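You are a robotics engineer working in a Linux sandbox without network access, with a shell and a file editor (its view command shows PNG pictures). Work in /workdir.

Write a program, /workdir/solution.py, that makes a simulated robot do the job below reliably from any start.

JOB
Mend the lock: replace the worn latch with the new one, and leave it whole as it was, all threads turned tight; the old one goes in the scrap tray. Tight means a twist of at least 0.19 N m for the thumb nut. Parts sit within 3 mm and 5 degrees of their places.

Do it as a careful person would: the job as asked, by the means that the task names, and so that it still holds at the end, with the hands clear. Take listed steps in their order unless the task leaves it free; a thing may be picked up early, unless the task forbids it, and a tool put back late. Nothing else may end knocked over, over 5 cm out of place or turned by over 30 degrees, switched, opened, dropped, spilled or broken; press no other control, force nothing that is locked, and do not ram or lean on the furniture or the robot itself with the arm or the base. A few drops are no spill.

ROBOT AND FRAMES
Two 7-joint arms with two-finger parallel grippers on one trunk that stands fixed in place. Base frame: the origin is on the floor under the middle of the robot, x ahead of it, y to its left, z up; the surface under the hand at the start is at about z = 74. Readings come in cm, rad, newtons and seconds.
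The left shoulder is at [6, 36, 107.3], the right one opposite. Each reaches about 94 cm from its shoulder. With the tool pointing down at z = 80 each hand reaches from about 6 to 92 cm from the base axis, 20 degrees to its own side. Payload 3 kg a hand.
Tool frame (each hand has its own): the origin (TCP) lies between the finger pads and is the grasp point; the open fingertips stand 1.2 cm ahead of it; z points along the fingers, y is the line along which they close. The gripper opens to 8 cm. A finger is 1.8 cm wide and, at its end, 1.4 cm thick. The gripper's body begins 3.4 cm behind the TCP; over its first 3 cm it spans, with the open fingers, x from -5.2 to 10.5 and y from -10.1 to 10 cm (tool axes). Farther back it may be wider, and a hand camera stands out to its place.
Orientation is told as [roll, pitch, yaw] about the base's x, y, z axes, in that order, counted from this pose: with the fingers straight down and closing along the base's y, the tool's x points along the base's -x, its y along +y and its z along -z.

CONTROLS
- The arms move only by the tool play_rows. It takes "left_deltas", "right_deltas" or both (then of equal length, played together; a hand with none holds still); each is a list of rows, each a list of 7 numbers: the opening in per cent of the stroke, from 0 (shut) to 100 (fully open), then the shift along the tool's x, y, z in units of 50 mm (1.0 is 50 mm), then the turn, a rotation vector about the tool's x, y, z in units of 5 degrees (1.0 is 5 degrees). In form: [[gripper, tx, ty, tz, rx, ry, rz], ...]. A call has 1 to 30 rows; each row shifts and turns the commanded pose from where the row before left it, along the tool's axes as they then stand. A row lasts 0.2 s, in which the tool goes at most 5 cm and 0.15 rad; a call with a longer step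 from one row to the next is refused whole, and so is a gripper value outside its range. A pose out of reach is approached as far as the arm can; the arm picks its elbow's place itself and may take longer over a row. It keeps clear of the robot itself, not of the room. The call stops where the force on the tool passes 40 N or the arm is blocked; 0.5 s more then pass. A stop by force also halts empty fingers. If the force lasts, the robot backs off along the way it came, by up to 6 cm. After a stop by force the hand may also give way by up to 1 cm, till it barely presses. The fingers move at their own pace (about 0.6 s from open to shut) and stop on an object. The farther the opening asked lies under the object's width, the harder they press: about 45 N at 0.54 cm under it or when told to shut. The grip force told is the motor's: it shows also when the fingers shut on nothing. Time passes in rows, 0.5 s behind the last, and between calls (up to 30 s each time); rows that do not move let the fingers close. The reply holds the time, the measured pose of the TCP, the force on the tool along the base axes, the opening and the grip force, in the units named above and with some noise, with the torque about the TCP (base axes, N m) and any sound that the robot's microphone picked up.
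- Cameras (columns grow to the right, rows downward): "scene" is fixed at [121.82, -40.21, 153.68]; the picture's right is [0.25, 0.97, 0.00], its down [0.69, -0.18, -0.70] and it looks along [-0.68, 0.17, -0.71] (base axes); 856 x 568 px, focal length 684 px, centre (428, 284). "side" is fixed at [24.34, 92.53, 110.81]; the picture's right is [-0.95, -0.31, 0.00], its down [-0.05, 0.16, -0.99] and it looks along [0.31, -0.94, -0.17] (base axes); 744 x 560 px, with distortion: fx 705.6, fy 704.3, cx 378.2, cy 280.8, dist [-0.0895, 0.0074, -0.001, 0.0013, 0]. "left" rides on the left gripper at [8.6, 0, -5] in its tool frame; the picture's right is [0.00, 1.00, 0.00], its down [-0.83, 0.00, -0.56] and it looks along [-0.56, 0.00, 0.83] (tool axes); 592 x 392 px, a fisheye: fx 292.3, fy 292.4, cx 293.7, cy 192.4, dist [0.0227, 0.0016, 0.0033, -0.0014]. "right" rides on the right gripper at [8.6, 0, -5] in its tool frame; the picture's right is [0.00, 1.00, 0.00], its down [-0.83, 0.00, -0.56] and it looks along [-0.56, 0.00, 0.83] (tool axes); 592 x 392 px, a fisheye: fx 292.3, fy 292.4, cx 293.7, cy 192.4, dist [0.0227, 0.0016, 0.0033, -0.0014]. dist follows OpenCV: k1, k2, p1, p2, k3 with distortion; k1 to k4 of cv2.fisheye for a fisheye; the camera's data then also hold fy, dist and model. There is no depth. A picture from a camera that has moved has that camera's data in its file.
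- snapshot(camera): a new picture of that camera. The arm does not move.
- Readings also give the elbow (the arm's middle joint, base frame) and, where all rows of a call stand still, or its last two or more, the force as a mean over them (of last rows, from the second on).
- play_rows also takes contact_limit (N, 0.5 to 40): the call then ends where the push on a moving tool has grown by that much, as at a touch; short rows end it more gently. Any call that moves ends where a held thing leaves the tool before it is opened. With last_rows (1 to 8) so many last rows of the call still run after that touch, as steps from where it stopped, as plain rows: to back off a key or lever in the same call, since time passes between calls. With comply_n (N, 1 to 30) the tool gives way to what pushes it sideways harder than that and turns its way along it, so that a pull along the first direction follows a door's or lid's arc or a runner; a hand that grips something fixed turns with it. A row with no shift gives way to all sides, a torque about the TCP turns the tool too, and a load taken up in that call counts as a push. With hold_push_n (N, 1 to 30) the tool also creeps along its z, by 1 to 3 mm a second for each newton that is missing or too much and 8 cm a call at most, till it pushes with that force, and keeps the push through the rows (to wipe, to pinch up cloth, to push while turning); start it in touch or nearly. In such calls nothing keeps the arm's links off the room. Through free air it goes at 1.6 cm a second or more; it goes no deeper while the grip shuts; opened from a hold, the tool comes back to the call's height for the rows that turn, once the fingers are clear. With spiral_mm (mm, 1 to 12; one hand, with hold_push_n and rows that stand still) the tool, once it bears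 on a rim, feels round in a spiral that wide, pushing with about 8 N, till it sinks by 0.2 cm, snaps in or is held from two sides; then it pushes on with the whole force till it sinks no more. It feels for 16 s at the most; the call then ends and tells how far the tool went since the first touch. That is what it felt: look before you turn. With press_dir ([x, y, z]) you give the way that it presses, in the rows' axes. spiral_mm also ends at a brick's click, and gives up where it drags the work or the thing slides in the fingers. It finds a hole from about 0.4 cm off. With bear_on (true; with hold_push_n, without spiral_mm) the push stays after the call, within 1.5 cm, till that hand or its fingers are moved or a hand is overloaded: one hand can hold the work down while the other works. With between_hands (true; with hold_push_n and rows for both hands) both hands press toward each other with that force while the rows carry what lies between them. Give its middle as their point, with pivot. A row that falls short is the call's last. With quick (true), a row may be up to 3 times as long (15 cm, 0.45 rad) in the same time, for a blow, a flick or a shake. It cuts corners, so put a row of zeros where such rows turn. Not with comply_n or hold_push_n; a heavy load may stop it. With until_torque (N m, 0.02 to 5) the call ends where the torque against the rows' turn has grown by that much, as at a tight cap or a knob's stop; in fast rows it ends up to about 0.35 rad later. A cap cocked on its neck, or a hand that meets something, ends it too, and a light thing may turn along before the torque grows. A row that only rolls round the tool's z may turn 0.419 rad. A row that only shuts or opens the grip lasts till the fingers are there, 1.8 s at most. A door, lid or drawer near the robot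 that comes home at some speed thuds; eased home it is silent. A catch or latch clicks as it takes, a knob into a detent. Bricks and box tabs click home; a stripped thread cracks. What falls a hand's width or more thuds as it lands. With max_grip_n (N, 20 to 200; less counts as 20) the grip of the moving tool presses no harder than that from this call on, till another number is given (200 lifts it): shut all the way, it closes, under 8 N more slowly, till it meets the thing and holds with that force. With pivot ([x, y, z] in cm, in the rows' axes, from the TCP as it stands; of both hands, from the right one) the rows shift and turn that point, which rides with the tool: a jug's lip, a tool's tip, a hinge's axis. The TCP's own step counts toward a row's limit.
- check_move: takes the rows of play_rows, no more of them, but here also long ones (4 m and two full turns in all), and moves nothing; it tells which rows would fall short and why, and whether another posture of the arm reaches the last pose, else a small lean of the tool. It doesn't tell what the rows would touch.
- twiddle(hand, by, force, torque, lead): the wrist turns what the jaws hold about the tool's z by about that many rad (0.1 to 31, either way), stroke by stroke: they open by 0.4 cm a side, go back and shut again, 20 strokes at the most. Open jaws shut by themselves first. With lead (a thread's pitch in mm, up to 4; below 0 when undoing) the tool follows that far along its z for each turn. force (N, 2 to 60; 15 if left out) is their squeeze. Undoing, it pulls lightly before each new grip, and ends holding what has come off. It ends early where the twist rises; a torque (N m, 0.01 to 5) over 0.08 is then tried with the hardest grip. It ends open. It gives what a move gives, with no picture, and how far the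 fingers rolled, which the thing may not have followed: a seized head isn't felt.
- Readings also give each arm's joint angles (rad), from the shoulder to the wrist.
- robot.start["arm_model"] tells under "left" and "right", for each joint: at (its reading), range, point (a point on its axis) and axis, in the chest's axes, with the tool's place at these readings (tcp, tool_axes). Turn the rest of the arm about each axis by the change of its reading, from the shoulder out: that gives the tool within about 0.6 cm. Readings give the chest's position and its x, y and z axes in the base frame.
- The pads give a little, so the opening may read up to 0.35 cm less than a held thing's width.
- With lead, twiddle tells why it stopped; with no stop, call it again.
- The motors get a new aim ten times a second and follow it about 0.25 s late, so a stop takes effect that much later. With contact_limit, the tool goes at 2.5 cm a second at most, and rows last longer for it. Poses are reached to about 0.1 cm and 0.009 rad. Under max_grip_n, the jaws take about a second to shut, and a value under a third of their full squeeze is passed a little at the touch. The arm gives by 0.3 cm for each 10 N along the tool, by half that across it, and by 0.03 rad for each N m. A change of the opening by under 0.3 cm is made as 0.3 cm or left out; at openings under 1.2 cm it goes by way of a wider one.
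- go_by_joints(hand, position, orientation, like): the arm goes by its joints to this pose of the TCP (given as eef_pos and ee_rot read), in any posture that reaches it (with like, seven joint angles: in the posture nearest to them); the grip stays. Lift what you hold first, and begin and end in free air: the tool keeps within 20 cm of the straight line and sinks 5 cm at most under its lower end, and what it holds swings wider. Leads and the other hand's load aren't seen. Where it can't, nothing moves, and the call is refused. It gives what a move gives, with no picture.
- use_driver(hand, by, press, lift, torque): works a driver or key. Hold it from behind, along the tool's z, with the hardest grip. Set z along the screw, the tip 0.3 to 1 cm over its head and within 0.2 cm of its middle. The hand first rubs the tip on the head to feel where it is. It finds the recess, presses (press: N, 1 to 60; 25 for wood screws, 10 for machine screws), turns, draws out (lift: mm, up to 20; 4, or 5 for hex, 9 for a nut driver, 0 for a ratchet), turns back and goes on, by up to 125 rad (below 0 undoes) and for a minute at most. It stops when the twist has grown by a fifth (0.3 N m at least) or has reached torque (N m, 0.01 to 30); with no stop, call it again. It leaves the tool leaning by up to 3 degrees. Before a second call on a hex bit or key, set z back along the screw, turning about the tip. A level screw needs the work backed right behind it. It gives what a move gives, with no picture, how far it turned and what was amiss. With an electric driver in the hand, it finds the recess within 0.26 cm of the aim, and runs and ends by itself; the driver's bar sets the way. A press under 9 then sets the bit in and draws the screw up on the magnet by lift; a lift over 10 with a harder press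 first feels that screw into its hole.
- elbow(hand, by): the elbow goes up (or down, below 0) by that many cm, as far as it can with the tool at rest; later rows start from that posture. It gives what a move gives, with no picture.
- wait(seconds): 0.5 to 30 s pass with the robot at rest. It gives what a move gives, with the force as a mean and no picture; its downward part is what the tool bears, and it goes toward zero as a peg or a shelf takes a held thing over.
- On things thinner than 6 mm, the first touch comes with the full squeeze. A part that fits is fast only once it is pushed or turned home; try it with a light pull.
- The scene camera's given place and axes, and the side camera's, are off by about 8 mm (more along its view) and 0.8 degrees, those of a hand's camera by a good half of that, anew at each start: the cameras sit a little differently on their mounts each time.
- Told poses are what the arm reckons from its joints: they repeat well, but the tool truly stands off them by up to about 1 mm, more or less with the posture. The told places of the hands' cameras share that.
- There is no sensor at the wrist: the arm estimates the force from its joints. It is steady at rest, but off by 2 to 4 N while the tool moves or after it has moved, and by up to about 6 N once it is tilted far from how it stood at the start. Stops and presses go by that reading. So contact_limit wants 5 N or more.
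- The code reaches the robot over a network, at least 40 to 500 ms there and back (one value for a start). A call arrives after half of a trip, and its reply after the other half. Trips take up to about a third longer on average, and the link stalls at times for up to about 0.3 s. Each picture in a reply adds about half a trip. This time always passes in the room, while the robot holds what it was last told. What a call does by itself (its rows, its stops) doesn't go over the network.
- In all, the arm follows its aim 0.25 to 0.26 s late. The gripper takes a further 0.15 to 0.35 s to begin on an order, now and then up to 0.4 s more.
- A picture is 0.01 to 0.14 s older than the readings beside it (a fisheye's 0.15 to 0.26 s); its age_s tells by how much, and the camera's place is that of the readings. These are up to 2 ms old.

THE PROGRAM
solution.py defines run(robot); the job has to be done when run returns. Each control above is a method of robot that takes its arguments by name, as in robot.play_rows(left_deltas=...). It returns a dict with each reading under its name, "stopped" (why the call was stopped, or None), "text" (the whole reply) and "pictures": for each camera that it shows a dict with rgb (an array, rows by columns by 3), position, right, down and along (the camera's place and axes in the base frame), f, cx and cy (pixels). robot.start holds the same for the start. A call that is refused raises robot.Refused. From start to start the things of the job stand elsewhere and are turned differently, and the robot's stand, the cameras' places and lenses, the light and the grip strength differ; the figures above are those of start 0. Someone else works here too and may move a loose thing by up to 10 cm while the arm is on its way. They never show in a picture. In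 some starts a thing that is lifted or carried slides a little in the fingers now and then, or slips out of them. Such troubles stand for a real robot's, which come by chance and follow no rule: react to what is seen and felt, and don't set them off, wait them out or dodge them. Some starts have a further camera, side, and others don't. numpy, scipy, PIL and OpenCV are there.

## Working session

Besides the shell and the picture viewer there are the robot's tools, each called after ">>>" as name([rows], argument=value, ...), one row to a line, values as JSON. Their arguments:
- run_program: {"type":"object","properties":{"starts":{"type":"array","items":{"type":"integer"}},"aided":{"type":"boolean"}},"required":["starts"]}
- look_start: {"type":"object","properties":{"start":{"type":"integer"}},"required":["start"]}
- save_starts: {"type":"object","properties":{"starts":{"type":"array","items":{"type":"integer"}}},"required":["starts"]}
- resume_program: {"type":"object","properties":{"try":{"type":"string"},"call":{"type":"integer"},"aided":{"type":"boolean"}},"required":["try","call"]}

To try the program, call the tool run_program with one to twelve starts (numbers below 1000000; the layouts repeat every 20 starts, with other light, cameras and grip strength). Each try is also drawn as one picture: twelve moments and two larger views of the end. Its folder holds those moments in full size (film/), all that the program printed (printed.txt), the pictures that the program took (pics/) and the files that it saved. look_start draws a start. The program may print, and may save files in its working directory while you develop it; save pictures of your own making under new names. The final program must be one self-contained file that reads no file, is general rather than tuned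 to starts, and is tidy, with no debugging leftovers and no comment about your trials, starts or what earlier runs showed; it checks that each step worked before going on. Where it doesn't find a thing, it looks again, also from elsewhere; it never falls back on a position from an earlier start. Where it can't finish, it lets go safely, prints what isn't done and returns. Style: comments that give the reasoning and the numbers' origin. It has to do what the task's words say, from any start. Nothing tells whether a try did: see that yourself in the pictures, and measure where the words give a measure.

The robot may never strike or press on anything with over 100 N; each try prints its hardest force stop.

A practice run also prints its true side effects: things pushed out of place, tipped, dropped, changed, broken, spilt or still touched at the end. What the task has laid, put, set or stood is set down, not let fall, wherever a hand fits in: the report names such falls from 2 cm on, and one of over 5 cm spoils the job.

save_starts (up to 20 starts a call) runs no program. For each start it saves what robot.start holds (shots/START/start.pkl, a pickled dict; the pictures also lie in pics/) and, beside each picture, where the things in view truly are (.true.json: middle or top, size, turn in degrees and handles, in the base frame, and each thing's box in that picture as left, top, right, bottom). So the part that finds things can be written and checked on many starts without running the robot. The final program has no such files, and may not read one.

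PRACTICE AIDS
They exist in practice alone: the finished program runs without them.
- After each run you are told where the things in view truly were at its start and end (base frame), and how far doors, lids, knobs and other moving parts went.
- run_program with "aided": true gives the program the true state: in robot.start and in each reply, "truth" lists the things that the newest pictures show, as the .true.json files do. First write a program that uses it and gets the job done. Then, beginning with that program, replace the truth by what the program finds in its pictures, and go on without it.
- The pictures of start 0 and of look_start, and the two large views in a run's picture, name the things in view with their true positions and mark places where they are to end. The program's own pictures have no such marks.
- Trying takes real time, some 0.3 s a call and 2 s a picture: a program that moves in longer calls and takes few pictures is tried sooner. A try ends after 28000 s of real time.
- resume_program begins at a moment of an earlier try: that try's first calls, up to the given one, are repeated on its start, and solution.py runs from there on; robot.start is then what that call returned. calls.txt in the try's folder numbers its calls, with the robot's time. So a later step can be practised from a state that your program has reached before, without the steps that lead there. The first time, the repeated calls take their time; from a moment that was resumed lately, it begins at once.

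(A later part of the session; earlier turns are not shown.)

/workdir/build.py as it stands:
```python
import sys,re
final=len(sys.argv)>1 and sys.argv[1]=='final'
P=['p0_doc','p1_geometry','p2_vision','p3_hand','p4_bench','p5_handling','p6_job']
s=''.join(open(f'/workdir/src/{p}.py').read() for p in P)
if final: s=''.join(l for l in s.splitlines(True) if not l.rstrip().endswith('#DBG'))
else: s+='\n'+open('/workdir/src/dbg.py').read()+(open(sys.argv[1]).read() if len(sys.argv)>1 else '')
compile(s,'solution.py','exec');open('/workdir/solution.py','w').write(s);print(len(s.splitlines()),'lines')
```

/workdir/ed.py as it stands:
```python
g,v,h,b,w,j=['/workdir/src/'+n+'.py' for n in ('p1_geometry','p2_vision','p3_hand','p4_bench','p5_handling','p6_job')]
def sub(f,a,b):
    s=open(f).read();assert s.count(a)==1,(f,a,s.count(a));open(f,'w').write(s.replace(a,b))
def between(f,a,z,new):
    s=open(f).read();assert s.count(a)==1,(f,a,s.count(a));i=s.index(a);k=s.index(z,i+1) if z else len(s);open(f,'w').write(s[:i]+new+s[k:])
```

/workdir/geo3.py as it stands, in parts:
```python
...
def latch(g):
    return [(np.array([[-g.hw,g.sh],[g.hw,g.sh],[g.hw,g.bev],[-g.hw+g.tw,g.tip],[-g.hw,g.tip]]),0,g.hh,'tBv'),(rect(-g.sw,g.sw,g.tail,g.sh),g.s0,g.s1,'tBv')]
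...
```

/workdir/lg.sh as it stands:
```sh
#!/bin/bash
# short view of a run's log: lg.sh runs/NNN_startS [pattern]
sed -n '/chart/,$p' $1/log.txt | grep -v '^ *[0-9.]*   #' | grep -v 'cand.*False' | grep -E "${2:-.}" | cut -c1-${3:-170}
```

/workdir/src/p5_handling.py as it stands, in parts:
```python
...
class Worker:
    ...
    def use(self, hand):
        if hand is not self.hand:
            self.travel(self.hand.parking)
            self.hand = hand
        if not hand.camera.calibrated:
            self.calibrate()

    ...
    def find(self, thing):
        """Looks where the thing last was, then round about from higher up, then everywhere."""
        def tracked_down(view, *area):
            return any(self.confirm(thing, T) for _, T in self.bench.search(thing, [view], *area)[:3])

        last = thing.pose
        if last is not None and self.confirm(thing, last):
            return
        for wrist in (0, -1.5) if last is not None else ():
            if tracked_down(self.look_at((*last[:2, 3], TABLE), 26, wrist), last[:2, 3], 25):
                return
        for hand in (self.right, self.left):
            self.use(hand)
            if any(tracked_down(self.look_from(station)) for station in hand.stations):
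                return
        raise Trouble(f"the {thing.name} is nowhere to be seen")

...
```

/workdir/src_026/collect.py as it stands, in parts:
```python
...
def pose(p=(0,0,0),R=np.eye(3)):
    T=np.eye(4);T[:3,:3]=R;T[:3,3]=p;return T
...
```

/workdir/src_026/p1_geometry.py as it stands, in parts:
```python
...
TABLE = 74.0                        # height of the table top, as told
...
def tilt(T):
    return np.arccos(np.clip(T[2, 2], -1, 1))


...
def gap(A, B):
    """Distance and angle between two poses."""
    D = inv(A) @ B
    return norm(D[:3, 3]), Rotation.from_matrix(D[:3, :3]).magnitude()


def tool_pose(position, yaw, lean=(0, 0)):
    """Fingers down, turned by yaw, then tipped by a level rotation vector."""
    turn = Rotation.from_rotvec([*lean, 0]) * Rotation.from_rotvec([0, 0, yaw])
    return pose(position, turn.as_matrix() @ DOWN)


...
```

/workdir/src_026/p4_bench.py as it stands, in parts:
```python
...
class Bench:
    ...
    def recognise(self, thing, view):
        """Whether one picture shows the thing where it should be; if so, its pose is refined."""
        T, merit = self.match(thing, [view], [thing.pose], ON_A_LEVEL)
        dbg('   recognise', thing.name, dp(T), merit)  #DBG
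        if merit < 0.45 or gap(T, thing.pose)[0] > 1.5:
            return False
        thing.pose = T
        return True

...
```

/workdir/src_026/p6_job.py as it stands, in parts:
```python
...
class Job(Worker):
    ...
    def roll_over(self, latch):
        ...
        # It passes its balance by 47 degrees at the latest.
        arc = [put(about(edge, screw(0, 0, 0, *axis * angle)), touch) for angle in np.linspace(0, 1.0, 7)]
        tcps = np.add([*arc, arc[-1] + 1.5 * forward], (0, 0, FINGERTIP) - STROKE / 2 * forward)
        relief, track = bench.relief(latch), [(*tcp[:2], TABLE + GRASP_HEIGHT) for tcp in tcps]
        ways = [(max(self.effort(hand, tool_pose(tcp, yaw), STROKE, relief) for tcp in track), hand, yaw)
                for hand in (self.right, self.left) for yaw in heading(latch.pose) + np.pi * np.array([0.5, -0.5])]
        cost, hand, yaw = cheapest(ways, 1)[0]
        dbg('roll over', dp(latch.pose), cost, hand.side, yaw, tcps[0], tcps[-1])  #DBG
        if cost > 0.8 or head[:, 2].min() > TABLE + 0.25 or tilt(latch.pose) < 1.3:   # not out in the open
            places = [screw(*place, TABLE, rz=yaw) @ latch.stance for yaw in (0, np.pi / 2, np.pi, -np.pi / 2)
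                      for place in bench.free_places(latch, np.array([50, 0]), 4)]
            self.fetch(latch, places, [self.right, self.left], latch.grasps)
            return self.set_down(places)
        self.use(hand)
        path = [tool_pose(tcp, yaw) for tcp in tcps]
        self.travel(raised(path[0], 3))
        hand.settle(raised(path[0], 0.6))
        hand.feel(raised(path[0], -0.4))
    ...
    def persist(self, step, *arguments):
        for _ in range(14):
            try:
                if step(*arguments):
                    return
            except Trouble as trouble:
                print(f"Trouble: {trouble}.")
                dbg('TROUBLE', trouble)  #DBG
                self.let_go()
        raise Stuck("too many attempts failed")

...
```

```bash
cd /workdir && ./lg.sh runs/027_start100 'plan|drag|TROUBLE|DROP|RECOV|roll|searched|expected|grip' 150 | awk '$1>2660' | tail -n +3; cat runs/027_start100/printed.txt | head; ./lg.sh runs/027_start114 'plan|drag|TROUBLE|DROP|RECOV|roll' 150 | awk '$1>900 && $1<1900'
```

```text
2665.4 plan new latch (66.28 -17.89 76.30 y0.1 t2.3) cost 0.992 right [0.00 -1.40 1.45 | 0.0 -0.0 90.0] stop None
2691.6 TROUBLE the new latch slipped out of the fingers
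2703.8    expected new latch (66.61 -12.91 76.20 y11.0 t0.0) 0.075
2703.8    searched new latch (67.18 -19.21 77.34 y0.4 t11.4) 0.831
2720.7    expected new latch (67.16 -19.24 77.25 y-0.2 t13.0) 0.917
2729.3    expected new latch (67.15 -19.22 77.25 y-0.1 t13.0) 0.904
2729.3 plan new latch (67.15 -19.22 77.25 y-0.1 t13.0) cost 4.382 right [0.00 -4.20 1.45 | 0.0 -0.0 90.0] stop (68.00 2.00 74.00 y0.0 t0.0)
2749.0 TROUBLE the new latch slipped out of the fingers
2760.6    expected new latch (67.29 -15.46 76.20 y-3.6 t0.0) 0.128
2760.6    searched new latch (66.24 -20.13 78.12 y-20.7 t75.9) 0.819
2778.2    expected new latch (66.34 -20.24 77.83 y-22.1 t74.1) 0.741
2778.2    searched new latch (66.34 -20.24 77.83 y-22.1 t74.1) 0.741
2778.2 roll over (66.34 -20.24 77.83 y-22.1 t74.1) 27.091 right 1.769 [69.837, -16.692, 80.159] [64.144, -17.837, 78.244]
2778.2 plan new latch (66.34 -20.24 77.83 y-22.1 t74.1) cost 0.511 right [-0.90 -4.00 0.55 | -69.3 -69.3 69.3] stop None
2792.4 TROUBLE the new latch is no longer where it was
2803.6    expected new latch (66.32 -20.21 77.83 y-20.7 t73.9) 0.716
2803.6    searched new latch (66.26 -20.18 78.06 y-25.2 t70.5) 0.735
2803.6 roll over (66.26 -20.18 78.06 y-25.2 t70.5) 28.591 right 1.739 [69.803, -16.763, 80.359] [63.912, -17.761, 78.352]
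2803.6 plan new latch (66.26 -20.18 78.06 y-25.2 t70.5) cost 0.178 right [-0.90 -2.20 0.55 | -69.3 -69.3 69.3] stop None
2818.2 TROUBLE the new latch is no longer where it was
2829.2    expected new latch (66.30 -20.20 77.85 y-24.7 t74.2) 0.716
2829.2    searched new latch (66.30 -20.20 77.85 y-24.7 t74.2) 0.716
2829.2 roll over (66.30 -20.20 77.85 y-24.7 t74.2) 27.091 right 1.765 [69.814, -16.668, 80.154] [64.12, -17.785, 78.241]
2829.2 plan new latch (66.30 -20.20 77.85 y-24.7 t74.2) cost 0.467 right [-0.90 -3.60 0.55 | -69.3 -69.3 69.3] stop None
2843.9 TROUBLE the new latch is no longer where it was
2855.1    expected new latch (66.42 -20.21 77.76 y-13.4 t69.2) 0.704
2855.1    searched new latch (66.42 -20.21 77.75 y-13.7 t69.7) 0.715
2855.1 roll over (66.42 -20.21 77.75 y-13.7 t69.7) 27.091 right 1.774 [69.823, -16.646, 80.205] [64.099, -17.828, 78.268]
2855.1 plan new latch (66.42 -20.21 77.75 y-13.7 t69.7) cost 0.879 right [-0.90 -3.00 0.55 | -69.3 -69.3 69.3] stop None
2870.4 TROUBLE the new latch is no longer where it was
2881.7    expected new latch (66.35 -20.22 77.82 y-16.1 t70.5) 0.672
2881.7    searched new latch (65.94 -20.28 78.49 y-53.1 t82.5) 0.705
2881.7 roll over (65.94 -20.28 78.49 y-53.1 t82.5) 28.591 right 1.744 [69.671, -16.854, 80.487] [63.68, -17.904, 78.421]
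2881.7 plan new latch (65.94 -20.28 78.49 y-53.1 t82.5) cost 0.0 right [-0.90 -1.40 0.55 | -69.3 -69.3 69.3] stop None
2909.5 TROUBLE the new latch slipped out of the fingers
2923.1    expected new latch (66.45 -19.95 76.20 y12.8 t0.0) 0.399
2923.1    searched new latch (65.47 -20.37 78.18 y-28.3 t75.5) 0.838
2923.1 roll over (65.47 -20.37 78.18 y-28.3 t75.5) 28.591 right 1.738 [69.094, -16.938, 80.459] [63.12, -17.947, 78.406]
2923.1 plan new latch (65.47 -20.37 78.18 y-28.3 t75.5) cost 0.278 right [-0.90 -2.00 0.55 | -69.3 -69.3 69.3] stop None
2946.6 TROUBLE the new latch gave the fingers no hold
2959.9    expected new latch (65.65 -20.07 77.75 y-15.7 t71.8) 0.727
2959.9    searched new latch (65.58 -20.06 77.91 y-7.0 t69.2) 0.806
2959.9 roll over (65.58 -20.06 77.91 y-7.0 t69.2) 30.091 right 1.595 [69.565, -17.15, 80.576] [63.41, -17.298, 78.469]
2959.9 plan new latch (65.58 -20.06 77.91 y-7.0 t69.2) cost 0.534 right [-0.90 -0.80 0.55 | -69.3 -69.3 69.3] stop None
2974.8 TROUBLE the new latch is no longer where it was
2985.8    expected new latch (65.62 -20.08 77.88 y-11.3 t67.9) 0.745
2985.8    searched new latch (65.62 -20.08 77.87 y-11.5 t67.8) 0.755
2985.8 roll over (65.62 -20.08 77.87 y-11.5 t67.8) 31.591 right 1.586 [69.606, -17.206, 80.511] [63.504, -17.296, 78.434]
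2985.8 plan new latch (65.62 -20.08 77.87 y-11.5 t67.8) cost 0.657 right [-0.90 -0.20 0.55 | -69.3 -69.3 69.3] stop None
3000.3 TROUBLE the new latch is no longer where it was
3011.2    expected new latch (65.68 -20.08 77.75 y-19.5 t70.3) 0.73
3011.2    searched new latch (65.61 -20.06 77.89 y-8.8 t68.9) 0.76
3011.2 roll over (65.61 -20.06 77.89 y-8.8 t68.9) 31.333 right 1.593 [69.595, -17.155, 80.536] [63.473, -17.291, 78.447]
3011.2 plan new latch (65.61 -20.06 77.89 y-8.8 t68.9) cost 0.812 right [-0.90 0.40 0.55 | -69.3 -69.3 69.3] stop None
3025.2 TROUBLE the new latch is no longer where it was
3036.1    expected new latch (65.56 -20.04 77.97 y-13.6 t69.2) 0.745
3036.1    searched new latch (65.56 -20.05 77.97 y-12.5 t71.1) 0.775
3036.1 roll over (65.56 -20.05 77.97 y-12.5 t71.1) 30.091 right 1.593 [69.576, -17.151, 80.553] [63.439, -17.287, 78.457]
3036.1 plan new latch (65.56 -20.05 77.97 y-12.5 t71.1) cost 4.53 right [-0.90 -0.80 0.55 | -69.3 -69.3 69.3] stop None
3053.3 TROUBLE the new latch is no longer where it was
3064.2    expected new latch (65.59 -20.08 77.91 y-14.8 t68.9) 0.768
3064.2 roll over (65.59 -20.08 77.91 y-14.8 t68.9) 30.091 right 1.579 [69.615, -17.235, 80.497] [63.524, -17.286, 78.426]
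3064.2 plan new latch (65.59 -20.08 77.91 y-14.8 t68.9) cost 4.646 right [-0.90 -0.20 0.55 | -69.3 -69.3 69.3] stop None
3088.8    grip new latch (58.41 8.00 77.13 y114.6 t90.3) change [0.01 0.02 0.06 | -0.2 -0.6 0.3] support 0.63 0.63 
3088.8 TROUBLE the place for the new latch is taken
3090.6 TROUBLE in let_go the new latch slipped out of the fingers
3103.2    expected new latch (58.68 7.98 76.20 y0.9 t0.0) 0.202
3103.2    searched new latch (58.25 6.46 75.03 y62.3 t87.8) 0.846
3119.9    expected new latch (58.28 6.45 74.93 y68.2 t88.2) 0.929
3119.9 roll over (58.28 6.45 74.93 y68.2 t88.2) 0.0 right 1.588 [62.598, 9.314, 77.62] [58.928, 9.251, 76.872]
3136.8    expected new latch (58.22 6.49 74.88 y67.0 t88.1) 0.881
3136.8 roll over (58.22 6.49 74.88 y67.0 t88.1) 0.0 right 1.624 [62.428, 9.507, 77.558] [58.815, 9.315, 76.838]
[122, 279, 209, 237, 163, 158, 57, 362, 123, 'STUCK']
 910.6 plan new latch (60.07 -3.19 74.94 y-147.5 t96.0) cost 1.061 right [1.09 2.60 0.81 | 69.3 69.3 69.3] stop None
 959.2 roll over (44.06 -7.56 74.83 y-144.5 t88.3) 0.0 right -3.136 [46.826, -3.174, 77.294] [46.846, -6.569, 76.695]
 984.2 plan new latch (43.96 -8.08 74.01 y-85.6 t0.0) cost 7.997 right [0.00 -1.40 1.45 | 0.0 -0.0 90.0] stop None
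1036.2 RECOVERED 210
1045.0 plan new latch (71.29 -7.78 76.21 y0.4 t0.0) cost 15.973 right [0.00 -1.40 1.45 | 0.0 0.0 90.0] stop None
1074.4 DROP (76.84 -10.93 79.79 y-5.3 t0.1)
1106.5 roll over (80.35 -11.31 75.61 y179.1 t176.3) inf right 1.558 [83.81, -8.52, 77.21] [80.485, -8.476, 76.65]
1106.5 plan new latch (80.35 -11.31 75.61 y179.1 t176.3) cost 30.391 right [0.00 2.60 -0.28 | 127.3 127.3 0.0] stop None
1106.5 drag new latch [-0.383, 0.924, 0.0] 54.187 (80.55 -7.64 77.40 y157.4 t174.8)
1156.2 plan new latch (79.23 -8.00 75.53 y-179.0 t176.0) cost 24.097 right [0.00 2.60 -0.28 | 127.3 127.3 0.0] stop None
1169.1 TROUBLE the right hand did not get where it was sent (stopped in row 3 (right hand): the force on the tool passed its limit at 40 N (the readin
1183.3 roll over (79.24 -8.02 75.51 y-178.4 t176.0) inf right 1.598 [82.585, -5.077, 77.157] [79.305, -5.167, 76.622]
1183.3 plan new latch (79.24 -8.02 75.51 y-178.4 t176.0) cost 23.723 right [-0.00 2.60 -0.28 | 127.3 127.3 0.0] stop None
1183.3 drag new latch [-0.383, 0.924, 0.0] 46.512 (79.26 -4.33 77.37 y134.9 t174.8)
1234.8 plan new latch (77.99 -4.49 75.48 y-177.0 t175.8) cost 20.569 right [0.00 2.60 -0.28 | 127.3 127.3 0.0] stop None
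1253.3 TROUBLE the new latch gave the fingers no hold
1269.5 roll over (78.00 -4.49 75.49 y-176.9 t175.9) inf right 1.626 [81.255, -1.456, 77.147] [77.989, -1.635, 76.616]
1269.5 plan new latch (78.00 -4.49 75.49 y-176.9 t175.9) cost 24.565 right [0.00 2.60 -0.28 | 127.3 127.3 0.0] stop None
1269.5 drag new latch [-1.0, 0.0, 0.0] 39.333 (77.92 -0.81 77.36 y134.9 t174.8)
1300.2 plan new latch (77.71 -4.61 75.51 y-175.3 t176.3) cost 22.392 left [-0.00 2.62 -0.65 | -118.3 119.6 -3.7] stop (62.00 11.00 75.10 y180.0 t180.0
1325.0 TROUBLE the new latch gave the fingers no hold
1347.1 roll over (77.79 -4.63 75.43 y-174.7 t175.6) inf right 1.665 [80.926, -1.474, 77.114] [77.696, -1.779, 76.598]
1347.1 plan new latch (77.79 -4.63 75.43 y-174.7 t175.6) cost 28.533 right [0.00 2.60 -0.28 | 127.3 127.3 0.0] stop None
1347.1 drag new latch [0.707, -0.707, 0.0] 37.54 (77.58 -0.95 77.33 y134.9 t174.8)
1397.9 plan new latch (80.71 -7.57 75.49 y-175.1 t176.0) cost 20.445 right [0.00 2.62 -0.56 | 123.4 122.4 4.8] stop (47.00 -16.00 75.10 y180.0 t180.0)
1410.9 TROUBLE the right hand did not get where it was sent (stopped in row 3 (right hand): the force on the tool passed its limit at 40 N (the readin
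1425.5 roll over (80.66 -7.60 75.52 y-174.2 t174.5) inf right 1.676 [83.761, -4.397, 77.292] [80.385, -4.754, 76.695]
1425.5 plan new latch (80.66 -7.60 75.52 y-174.2 t174.5) cost 20.363 right [0.00 2.62 -0.55 | 123.6 122.4 5.0] stop (47.00 -16.00 75.10 y180.0 t180.0)
1425.5 drag new latch [-0.383, 0.924, 0.0] 52.045 (80.42 -3.91 77.64 y134.8 t171.4)
1478.0 plan new latch (79.49 -4.10 75.49 y-173.6 t175.9) cost 17.12 right [-0.00 0.21 -0.56 | 124.4 123.7 3.7] stop (62.00 11.00 75.10 y180.0 t180.0)
1505.2 TROUBLE the new latch slipped out of the fingers
1536.8 roll over (78.87 -5.40 74.83 y87.0 t88.2) inf right 1.88 [82.186, -1.418, 77.583] [78.72, -2.526, 76.852]
1536.8 plan new latch (78.87 -5.40 74.83 y87.0 t88.2) cost 24.018 left [-1.61 2.64 0.81 | 71.1 -89.7 -71.6] stop (43.45 -7.00 74.55 y0.0 t90.0)
1562.9 TROUBLE the new latch gave the fingers no hold
1583.9 roll over (78.92 -5.37 74.77 y90.2 t88.8) inf right 1.868 [82.293, -1.417, 77.439] [78.93, -2.448, 76.774]
1583.9 plan new latch (78.92 -5.37 74.77 y90.2 t88.8) cost 24.424 right [-1.03 -3.39 0.55 | 71.7 -71.8 -67.3] stop (62.00 10.45 74.55 y90.0 t90.0)
1583.9 drag new latch [-0.383, -0.924, 0.0] 53.141 (78.64 -1.68 77.72 y134.9 t173.1)
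1635.1 plan new latch (77.81 -9.15 74.87 y100.9 t89.3) cost 23.955 right [-0.90 -1.40 0.55 | -69.3 -69.3 69.3] stop None
1684.5 roll over (43.88 -6.49 74.94 y11.3 t90.8) 0.0 right -3.136 [46.7, -10.862, 77.581] [46.681, -7.225, 76.851]
1709.5 plan new latch (43.94 -6.18 74.02 y-95.7 t0.0) cost 7.997 right [-0.00 -1.40 1.45 | 0.0 -0.0 90.0] stop None
1770.8 RECOVERED 692
1779.6 plan new latch (71.31 -7.82 76.21 y0.2 t0.0) cost 15.964 right [0.00 -1.40 1.45 | 0.0 0.0 90.0] stop None
1813.2 DROP (74.21 -0.22 79.75 y17.7 t0.2)
1848.7 plan new latch (75.13 2.15 74.01 y66.3 t0.0) cost 11.836 left [-0.00 2.60 1.90 | 0.0 -0.0 -90.0] stop (65.00 11.00 74.00 y0.0 t0.0)
```

```bash
cd /workdir && awk '$1>2778 && $1<2870' runs/027_start100/log.txt | grep -E 'recognise|LOOK' | cut -c1-260 | head -8; cat sh.py | head -30
```

```text
2778.2   #1346 LOOK 248 new l[66.9, -20.0, 77.9] y13.0 t90 lock [67.1, -45.4, 76.2] y0.0 t0 thumb[50.0, -19.0, 74.9] y-84.0 t0 thumb[46.9, -28.0, 74.9] y-34.0 t0 worn [86.0, -9.4, 75.2] y196.0 t0 scrap[86.0, -8.7, 75.5] y-10.0 t0 cover[67.0, -45.5, 74.6] y0.0 
2792.4   #1349 LOOK 249 new l[66.9, -20.0, 77.9] y13.0 t90 lock [67.1, -45.4, 76.2] y0.0 t0 thumb[50.0, -19.0, 74.9] y-84.0 t0 thumb[46.9, -28.0, 74.9] y-34.0 t0 worn [86.0, -9.4, 75.2] y196.0 t0 cover[67.0, -45.5, 74.6] y0.0 t0 scrap[86.0, -8.7, 75.5] y-10.0 
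2792.4    recognise new latch (66.21 -19.90 77.83 y-21.3 t74.1) 0.35
2799.9   #1354 LOOK 250 new l[66.9, -20.0, 77.9] y13.0 t90 lock [67.1, -45.4, 76.2] y0.0 t0 thumb[50.0, -19.0, 74.9] y-84.0 t0 thumb[46.9, -28.0, 74.9] y-34.0 t0 worn [86.0, -9.4, 75.2] y196.0 t0 scrap[86.0, -8.7, 75.5] y-10.0 t0 cover[67.0, -45.5, 74.6] y0.0 
2803.6   #1356 LOOK 251 new l[66.9, -20.0, 77.9] y13.0 t90 lock [67.1, -45.4, 76.2] y0.0 t0 thumb[50.0, -19.0, 74.9] y-84.0 t0 thumb[46.9, -28.0, 74.9] y-34.0 t0 worn [86.0, -9.4, 75.2] y196.0 t0 scrap[86.0, -8.7, 75.5] y-10.0 t0 cover[67.0, -45.5, 74.6] y0.0 
2818.2   #1359 LOOK 252 new l[66.9, -20.0, 77.9] y13.0 t90 lock [67.1, -45.4, 76.2] y0.0 t0 thumb[50.0, -19.0, 74.9] y-84.0 t0 thumb[46.9, -28.0, 74.9] y-34.0 t0 worn [86.0, -9.4, 75.2] y196.0 t0 scrap[86.0, -8.7, 75.5] y-10.0 t0 cover[67.0, -45.5, 74.6] y0.0 
2818.2    recognise new latch (66.40 -20.12 78.06 y-22.6 t70.5) 0.363
2825.5   #1364 LOOK 253 new l[66.9, -20.0, 77.9] y13.0 t90 lock [67.1, -45.4, 76.2] y0.0 t0 thumb[50.0, -19.0, 74.9] y-84.0 t0 thumb[46.9, -28.0, 74.9] y-34.0 t0 worn [86.0, -9.4, 75.2] y196.0 t0 scrap[86.0, -8.7, 75.5] y-10.0 t0 cover[67.0, -45.5, 74.6] y0.0 
from off import *
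import glob
ims=[]
for a in sys.argv[2:]:
    d,ks=a.split(':');d=glob.glob('runs/'+d.replace('/','*_start'))[0]
    for k in ks.split(','): ims.append(shown(look(d,int(k)),d[5:]+' '+k))
sheet(ims,int(sys.argv[1]))
```

```bash
cd /workdir && python3 sh.py 2 027/100:248,249,250,251
```

```text
(no output)
```

View /workdir/v/a.png

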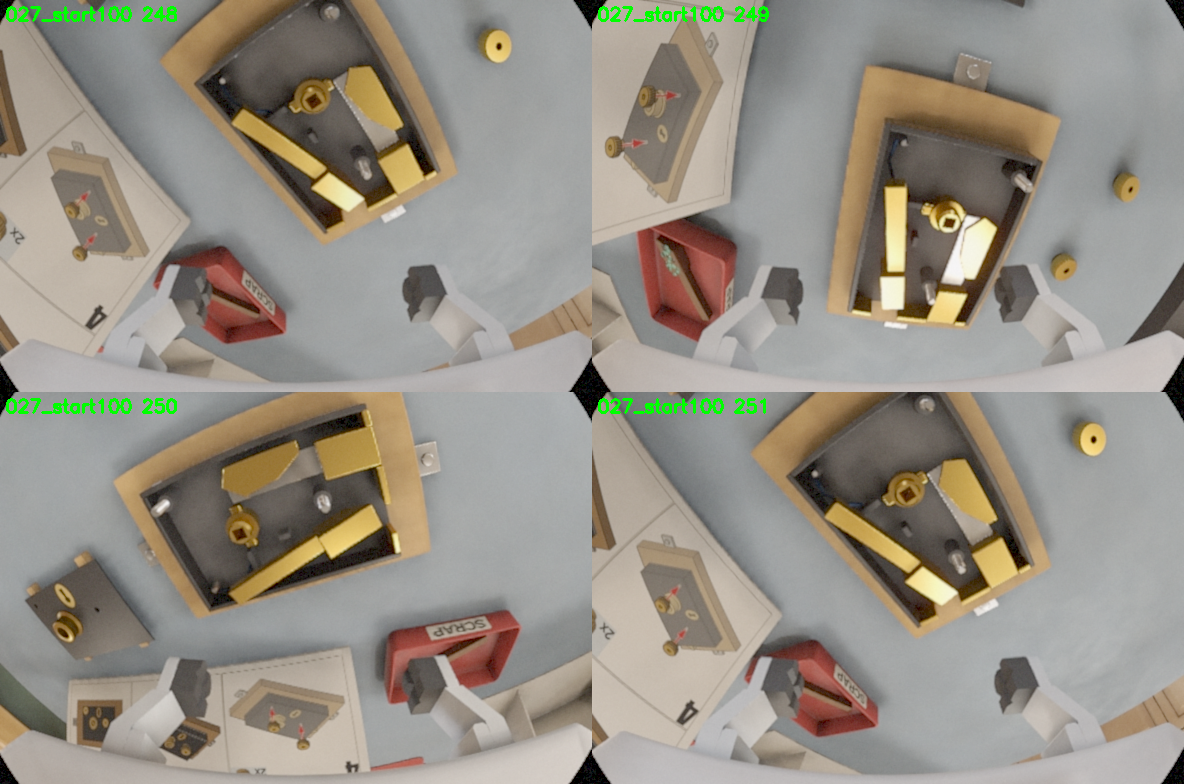

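```bash
cd /workdir && cat > e6.py <<'E'
from ed import *
sub(b,'''        if merit < 0.45 or gap(T, thing.pose)[0] > 1.5:
''','''        # A tumbled thing's tilt is less sure, and a picture from a new side shows that.
        if merit < (0.45 if tilt(thing.pose) < 0.05 else 0.25) or gap(T, thing.pose)[0] > 1.5:
''')
sub(j,'''        if cost > 0.8 or head[:, 2].min() > TABLE + 0.25 or tilt(latch.pose) < 1.3:   # not out in the open
''','''        # On the bare table, the head's greater thickness gives it a slope of 0.07.
        propped = head[:, 2].min() > TABLE + 0.25 or abs(latch.pose[2, 1]) > 0.15 or tilt(latch.pose) < 1.3
        if propped or cost > 0.8:
''')
sub(j,'''        self.use(hand)
        path = [tool_pose(tcp, yaw) for tcp in tcps]
''','''        self.use(hand)
        self.failed_grasps.append(tool_pose(track[0], yaw))   # if it stays here, it is carried off next
        path = [tool_pose(tcp, yaw) for tcp in tcps]
''')
sub(j,'for _ in range(14):','for _ in range(24):')
E
python3 e6.py && sed -i 's/SEED=0/SEED=1/' x_drop.py && python3 build.py x_drop.py
```

```text
1786 lines
```

>>> run_program(starts=[116,117,118,119,121,123], aided=true)

```text
start 116: the program ran to its end; ended at 2999 s after 1379 calls; force stops 0; side effects: none; picture: runs/028_start116/film.png
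truly, at the start (base frame, cm): new latch middle [51.1, 7.1, 74.8], turned 158.0 degrees; lock cover middle [59.0, -11.0, 79.0], turned -90.0 degrees; thumb nut middle [58.6, -7.6, 79.2], turned -90.0 degrees; thumb nut middle [55.2, -17.0, 79.2], turned -90.0 degrees; worn latch middle [61.2, -7.8, 77.0], turned -90.0 degrees; lock scrap top [75.9, 11.9, 74.4], turned -92.0 degrees; cover rest middle [62.0, -35.5, 74.6], turned -90.0 degrees; scrap tray middle [75.9, 11.9, 75.5], turned -92.0 degrees
truly, at the end (base frame, cm): new latch middle [61.2, -7.9, 77.0], turned -90.0 degrees; lock cover middle [62.0, -35.7, 76.2], turned -90.0 degrees; thumb nut middle [44.0, -10.0, 74.9], turned -113.0 degrees; thumb nut middle [44.0, -19.1, 74.9], turned -123.0 degrees; worn latch middle [76.0, 12.0, 75.2], turned -91.0 degrees; lock scrap top [76.0, 12.0, 74.4], turned -91.0 degrees; scrap tray middle [76.0, 12.0, 75.5], turned -91.0 degrees; cover rest middle [62.0, -35.5, 74.6], turned -90.0 degrees; leaflet middle [89.5, -24.1, 87.3], turned -104.0 degrees
truly, parts that move: red mailer tuck flap turns from 90 (shut) to 0 (open) degrees: -0 at the start, -0 to -0 on the way, -0 at the end
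[124, 188, 276, 224, 150, 147, 283, 195, 177, 188]

start 117: the program ran to its end; ended at 3084 s after 1339 calls; force stops 0; side effects: none; picture: runs/028_start117/film.png
truly, at the start (base frame, cm): new latch middle [55.3, 10.0, 74.8], turned -107.0 degrees; lock cover middle [59.0, -11.0, 79.0], turned -90.0 degrees; thumb nut middle [58.6, -7.6, 79.2], turned -90.0 degrees; thumb nut middle [55.2, -17.0, 79.2], turned -90.0 degrees; worn latch middle [61.2, -7.8, 77.0], turned -90.0 degrees; lock scrap top [73.5, 15.7, 74.4], turned -68.0 degrees; cover rest middle [62.0, -35.5, 74.6], turned -90.0 degrees; scrap tray middle [73.5, 15.7, 75.5], turned -68.0 degrees; leaflet middle [88.5, -22.8, 87.3], turned -75.0 degrees
truly, at the end (base frame, cm): new latch middle [61.2, -7.9, 77.0], turned -90.0 degrees; lock cover middle [62.0, -35.6, 76.2], turned -90.0 degrees; thumb nut middle [43.9, -7.0, 74.9], turned -110.0 degrees; thumb nut middle [38.1, -15.5, 75.3], turned -54.0 degrees; worn latch middle [73.4, 15.8, 75.2], turned -82.0 degrees; lock scrap top [73.5, 15.7, 74.4], turned -68.0 degrees; scrap tray middle [73.5, 15.7, 75.5], turned -68.0 degrees; cover rest middle [62.0, -35.5, 74.6], turned -90.0 degrees; leaflet middle [89.3, -22.6, 87.3], turned -75.0 degrees
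[317, 253, 197, 131, 161, 74, 259, 231, 195, 165]

start 118: the program ran to its end; ended at 1976 s after 971 calls; force stops 0; side effects: none; picture: runs/028_start118/film.png
truly, at the start (base frame, cm): new latch middle [36.2, 1.8, 74.8], turned 162.0 degrees; lock cover middle [59.0, -11.0, 79.0], turned -90.0 degrees; thumb nut middle [58.6, -7.6, 79.2], turned -90.0 degrees; thumb nut middle [55.2, -17.0, 79.2], turned -90.0 degrees; worn latch middle [61.2, -7.8, 77.0], turned -90.0 degrees; lock scrap top [61.4, 25.1, 74.4], turned 155.0 degrees; scrap tray middle [61.4, 25.1, 75.5], turned 155.0 degrees; cover rest middle [62.0, -35.5, 74.6], turned -90.0 degrees; leaflet middle [86.8, -27.5, 87.3], turned -97.0 degrees
truly, at the end (base frame, cm): new latch middle [61.2, -7.9, 77.0], turned -90.0 degrees; lock cover middle [62.1, -35.5, 76.2], turned -90.0 degrees; thumb nut middle [43.5, -9.8, 75.3], turned -94.0 degrees; thumb nut middle [41.1, -15.9, 74.9], turned -117.0 degrees; worn latch middle [61.3, 25.1, 75.2], turned -10.0 degrees; lock scrap top [61.4, 25.1, 74.4], turned 155.0 degrees; cover rest middle [62.0, -35.5, 74.6], turned -90.0 degrees; leaflet middle [86.8, -27.5, 87.3], turned -97.0 degrees; scrap tray middle [61.4, 25.1, 75.5], turned 155.0 degrees
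[143, 113, 8, 139, 60, 140, 8, 68, 115, 170]

start 119: the program ran to its end; ended at 1620 s after 924 calls; force stops 0; side effects: none; picture: runs/028_start119/film.png
truly, at the start (base frame, cm): new latch middle [37.8, 6.9, 74.8], turned 173.0 degrees; lock cover middle [59.0, -11.0, 79.0], turned -90.0 degrees; thumb nut middle [58.6, -7.6, 79.2], turned -90.0 degrees; thumb nut middle [55.2, -17.0, 79.2], turned -90.0 degrees; worn latch middle [61.2, -7.8, 77.0], turned -90.0 degrees; lock scrap top [70.9, 16.2, 74.4], turned -57.0 degrees; scrap tray middle [70.9, 16.2, 75.5], turned -57.0 degrees; cover rest middle [62.0, -35.5, 74.6], turned -90.0 degrees; leaflet middle [84.3, -22.4, 87.3], turned -79.0 degrees
truly, at the end (base frame, cm): new latch middle [38.1, -49.2, 74.9], turned 1.0 degrees; lock cover middle [62.1, -35.5, 76.2], turned -90.0 degrees; thumb nut middle [43.8, -6.9, 74.9], turned -118.0 degrees; thumb nut middle [40.9, -15.9, 74.9], turned 173.0 degrees; worn latch middle [71.6, 16.7, 75.2], turned -86.0 degrees; lock scrap top [70.9, 16.2, 74.4], turned -57.0 degrees; cover rest middle [62.0, -35.5, 74.6], turned -90.0 degrees; oat flaker middle [56.0, -87.2, 101.8], turned 0.0 degrees
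['STUCK']

start 121: the program ran to its end; ended at 3156 s after 1402 calls; force stops 0; side effects: none; picture: runs/028_start121/film.png
truly, at the start (base frame, cm): new latch middle [45.8, 7.0, 74.8], turned 163.0 degrees; lock cover middle [59.0, -11.0, 79.0], turned -90.0 degrees; thumb nut middle [58.6, -7.6, 79.2], turned -90.0 degrees; thumb nut middle [55.2, -17.0, 79.2], turned -90.0 degrees; worn latch middle [61.2, -7.8, 77.0], turned -90.0 degrees; lock scrap top [70.8, 11.3, 74.4], turned -102.0 degrees; cover rest middle [62.0, -35.5, 74.6], turned -90.0 degrees; scrap tray middle [70.8, 11.3, 75.5], turned -102.0 degrees; leaflet middle [90.9, -25.2, 87.3], turned -106.0 degrees
truly, at the end (base frame, cm): new latch middle [61.2, -7.8, 77.0], turned -90.0 degrees; lock cover middle [62.0, -35.5, 76.2], turned -90.0 degrees; thumb nut middle [43.9, -7.0, 74.9], turned -110.0 degrees; thumb nut middle [44.0, -16.0, 74.9], turned -119.0 degrees; worn latch middle [70.9, 11.6, 75.2], turned -89.0 degrees; lock scrap top [71.0, 11.8, 74.4], turned -104.0 degrees; scrap tray middle [71.0, 11.8, 75.5], turned -104.0 degrees; cover rest middle [62.0, -35.5, 74.6], turned -90.0 degrees; leaflet middle [90.9, -25.2, 87.3], turned -106.0 degrees
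[341, 72, 191, 436, 18, 18, 171, 321, 301, 224]

start 123: the program ran to its end; ended at 3977 s after 1816 calls; force stops 1, the hardest at 40 N; side effects: none; picture: runs/028_start123/film.png
truly, at the start (base frame, cm): new latch middle [56.9, 18.5, 74.8], turned 91.0 degrees; lock cover middle [64.0, -6.0, 79.0], turned -90.0 degrees; thumb nut middle [63.6, -2.6, 79.2], turned -90.0 degrees; thumb nut middle [60.2, -12.0, 79.2], turned -90.0 degrees; worn latch middle [66.2, -2.8, 77.0], turned -90.0 degrees; lock scrap top [86.4, 13.3, 74.4], turned -88.0 degrees; cover rest middle [67.0, -30.5, 74.6], turned -90.0 degrees
truly, at the end (base frame, cm): new latch middle [67.9, -4.5, 77.1], turned -90.0 degrees; lock cover middle [67.0, -30.5, 76.2], turned -90.0 degrees; thumb nut middle [50.1, -6.9, 74.9], turned -114.0 degrees; thumb nut middle [44.7, -16.3, 75.1], turned 14.0 degrees; worn latch middle [85.6, 14.2, 75.2], turned 91.0 degrees; lock scrap top [86.0, 13.3, 74.4], turned -88.0 degrees; cover rest middle [67.0, -30.5, 74.6], turned -90.0 degrees; scrap tray middle [86.0, 13.3, 75.5], turned -88.0 degrees; leaflet middle [93.6, -25.7, 87.3], turned -84.0 degrees
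truly, parts that move: red mailer tuck flap turns from 90 (shut) to 0 (open) degrees: -0 at the start, -0 to -0 on the way, -0 at the end
[326, 104, 214, 113, 224, 227, 645, 'STUCK']
```

```bash
cd /workdir && for s in 119 123; do echo == $s; ./lg.sh runs/028_start$s 'plan|drag|TROUBLE|DROP|RECOV|roll' 150 | tac | sed '/DROP/q' | tac | head -26; done
```

```text
== 119
 694.3 DROP (61.55 -9.87 81.26 y1.3 t0.1)
 724.9 roll over (61.28 -7.01 76.72 y-146.2 t93.2) 32.751 right 1.26 [57.997, -3.018, 79.241] [62.789, -4.557, 77.747]
 724.9 plan new latch (61.28 -7.01 76.72 y-146.2 t93.2) cost 3.806 right [0.90 0.60 0.55 | 69.3 69.3 69.3] stop None
 748.8 TROUBLE the new latch gave the fingers no hold
 760.7 roll over (61.23 -7.01 76.75 y-140.1 t92.3) 32.751 right 1.262 [57.925, -3.018, 79.247] [62.727, -4.547, 77.751]
 760.7 plan new latch (61.23 -7.01 76.75 y-140.1 t92.3) cost 7.786 right [0.90 0.60 0.55 | 69.3 69.3 69.3] stop None
 776.0 TROUBLE the new latch gave the fingers no hold
 787.5 roll over (61.22 -7.03 76.77 y-142.0 t92.5) 32.751 right 1.264 [57.907, -3.049, 79.268] [62.728, -4.576, 77.762]
 787.5 plan new latch (61.22 -7.03 76.77 y-142.0 t92.5) cost 11.272 right [0.90 -3.00 0.55 | 69.3 69.3 69.3] stop None
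 787.5 drag new latch [0.383, 0.924, 0.0] 31.541 (61.55 -3.32 79.27 y180.0 t180.0)
 814.9 plan new latch (61.95 -4.32 76.65 y-177.1 t92.3) cost 2.236 right [0.90 -2.60 0.55 | 69.3 69.3 69.3] stop None
 859.5 roll over (53.66 10.58 74.68 y-109.8 t91.0) 0.0 right 1.564 [49.296, 13.403, 77.126] [52.55, 13.382, 76.605]
 877.2 roll over (53.80 10.46 74.67 y-107.4 t91.0) 4.0 right 1.546 [49.494, 13.366, 77.172] [52.786, 13.283, 76.63]
 877.2 plan new latch (53.80 10.46 74.67 y-107.4 t91.0) cost 0.0 right [0.90 -1.40 0.55 | 69.3 69.3 69.3] stop None
 895.8 TROUBLE the place for the new latch is taken
 918.4 roll over (53.54 10.95 74.73 y-110.0 t91.0) 4.0 right 1.571 [49.156, 13.745, 77.169] [52.446, 13.745, 76.628]
 918.4 plan new latch (53.54 10.95 74.73 y-110.0 t91.0) cost 0.0 right [0.90 -1.40 0.55 | 69.3 69.3 69.3] stop None
 956.1 roll over (53.62 10.76 74.70 y-107.2 t90.9) 4.0 right 1.566 [49.249, 13.581, 77.156] [52.528, 13.565, 76.621]
 956.1 plan new latch (53.62 10.76 74.70 y-107.2 t90.9) cost 0.0 right [0.90 -1.40 0.55 | 69.3 69.3 69.3] stop None
 972.3 TROUBLE the new latch slipped out of the fingers
1002.4 roll over (53.72 10.12 74.70 y-124.0 t92.1) 4.0 right 1.487 [49.604, 13.267, 77.2] [52.908, 12.991, 76.645]
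1002.4 plan new latch (53.72 10.12 74.70 y-124.0 t92.1) cost 0.0 right [0.90 -1.40 0.55 | 69.3 69.3 69.3] stop None
1023.5 TROUBLE the place for the new latch is taken
1029.4 TROUBLE in let_go the place for the new latch is taken
1033.1 TROUBLE in let_go the place for the new latch is taken
1039.6 TROUBLE in let_go the place for the new latch is taken
== 123
2823.2 DROP (67.11 -4.11 81.30 y6.9 t0.3)
2853.8 roll over (67.85 -3.61 77.69 y37.9 t82.9) 27.037 right 1.745 [63.148, -1.589, 80.018] [68.749, -0.606, 78.167]
2853.8 plan new latch (67.85 -3.61 77.69 y37.9 t82.9) cost 9.574 right [0.90 -1.40 0.55 | 69.3 69.3 69.3] stop None
2853.8 drag new latch [0.383, -0.924, 0.0] 23.759 (66.41 -0.18 80.02 y180.0 t180.0)
2910.3 plan new latch (68.89 -6.75 77.27 y-179.3 t98.8) cost 2.798 right [0.90 -0.60 0.55 | 69.3 69.3 69.3] stop None
2933.9 TROUBLE the new latch gave the fingers no hold
2947.3 roll over (68.86 -6.74 77.31 y172.5 t99.2) 24.057 right 1.561 [64.648, -3.897, 79.508] [69.907, -3.95, 77.892]
2947.3 plan new latch (68.86 -6.74 77.31 y172.5 t99.2) cost 3.403 right [1.09 2.60 0.81 | 69.3 69.3 69.3] stop None
2973.2 TROUBLE the new latch gave the fingers no hold
2986.2 roll over (68.87 -6.75 77.28 y-178.8 t98.4) 24.057 right 1.571 [64.609, -3.953, 79.519] [69.877, -3.953, 77.898]
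2986.2 plan new latch (68.87 -6.75 77.28 y-178.8 t98.4) cost 3.614 right [0.90 -3.20 0.55 | 69.3 69.3 69.3] stop None
3028.7 TROUBLE the new latch catches on something
3040.2 roll over (68.91 -6.78 77.23 y-172.5 t99.7) 24.057 right 1.563 [64.7, -3.948, 79.554] [69.998, -3.988, 77.917]
3040.2 plan new latch (68.91 -6.78 77.23 y-172.5 t99.7) cost 3.179 right [0.90 -3.60 0.55 | 69.3 69.3 69.3] stop None
3065.6 TROUBLE the new latch gave the fingers no hold
3079.0 roll over (68.93 -6.78 77.22 y-172.7 t100.2) 24.057 right 1.561 [64.734, -3.941, 79.547] [70.025, -3.99, 77.913]
3079.0 plan new latch (68.93 -6.78 77.22 y-172.7 t100.2) cost 3.014 right [0.90 -4.20 0.55 | 69.3 69.3 69.3] stop None
3104.4 TROUBLE the new latch gave the fingers no hold
3118.1 roll over (68.92 -6.77 77.21 y-172.4 t99.3) 24.057 right 1.565 [64.698, -3.943, 79.534] [69.978, -3.972, 77.906]
3118.1 plan new latch (68.92 -6.77 77.21 y-172.4 t99.3) cost 5.661 right [1.09 2.60 0.81 | 69.3 69.3 69.3] stop None
3143.9 TROUBLE the new latch gave the fingers no hold
3157.8 roll over (68.89 -6.78 77.26 y-173.7 t100.0) 24.057 right 1.56 [64.687, -3.931, 79.573] [70.0, -3.986, 77.927]
3157.8 plan new latch (68.89 -6.78 77.26 y-173.7 t100.0) cost 7.092 right [0.90 -0.60 0.55 | 69.3 69.3 69.3] stop None
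3184.0 TROUBLE the new latch gave the fingers no hold
3197.5 roll over (68.90 -6.79 77.25 y-170.8 t98.5) 24.057 right 1.567 [64.65, -3.973, 79.584] [69.972, -3.991, 77.933]
3197.5 plan new latch (68.90 -6.79 77.25 y-170.8 t98.5) cost 7.126 right [0.90 -3.00 0.55 | 69.3 69.3 69.3] stop None
```

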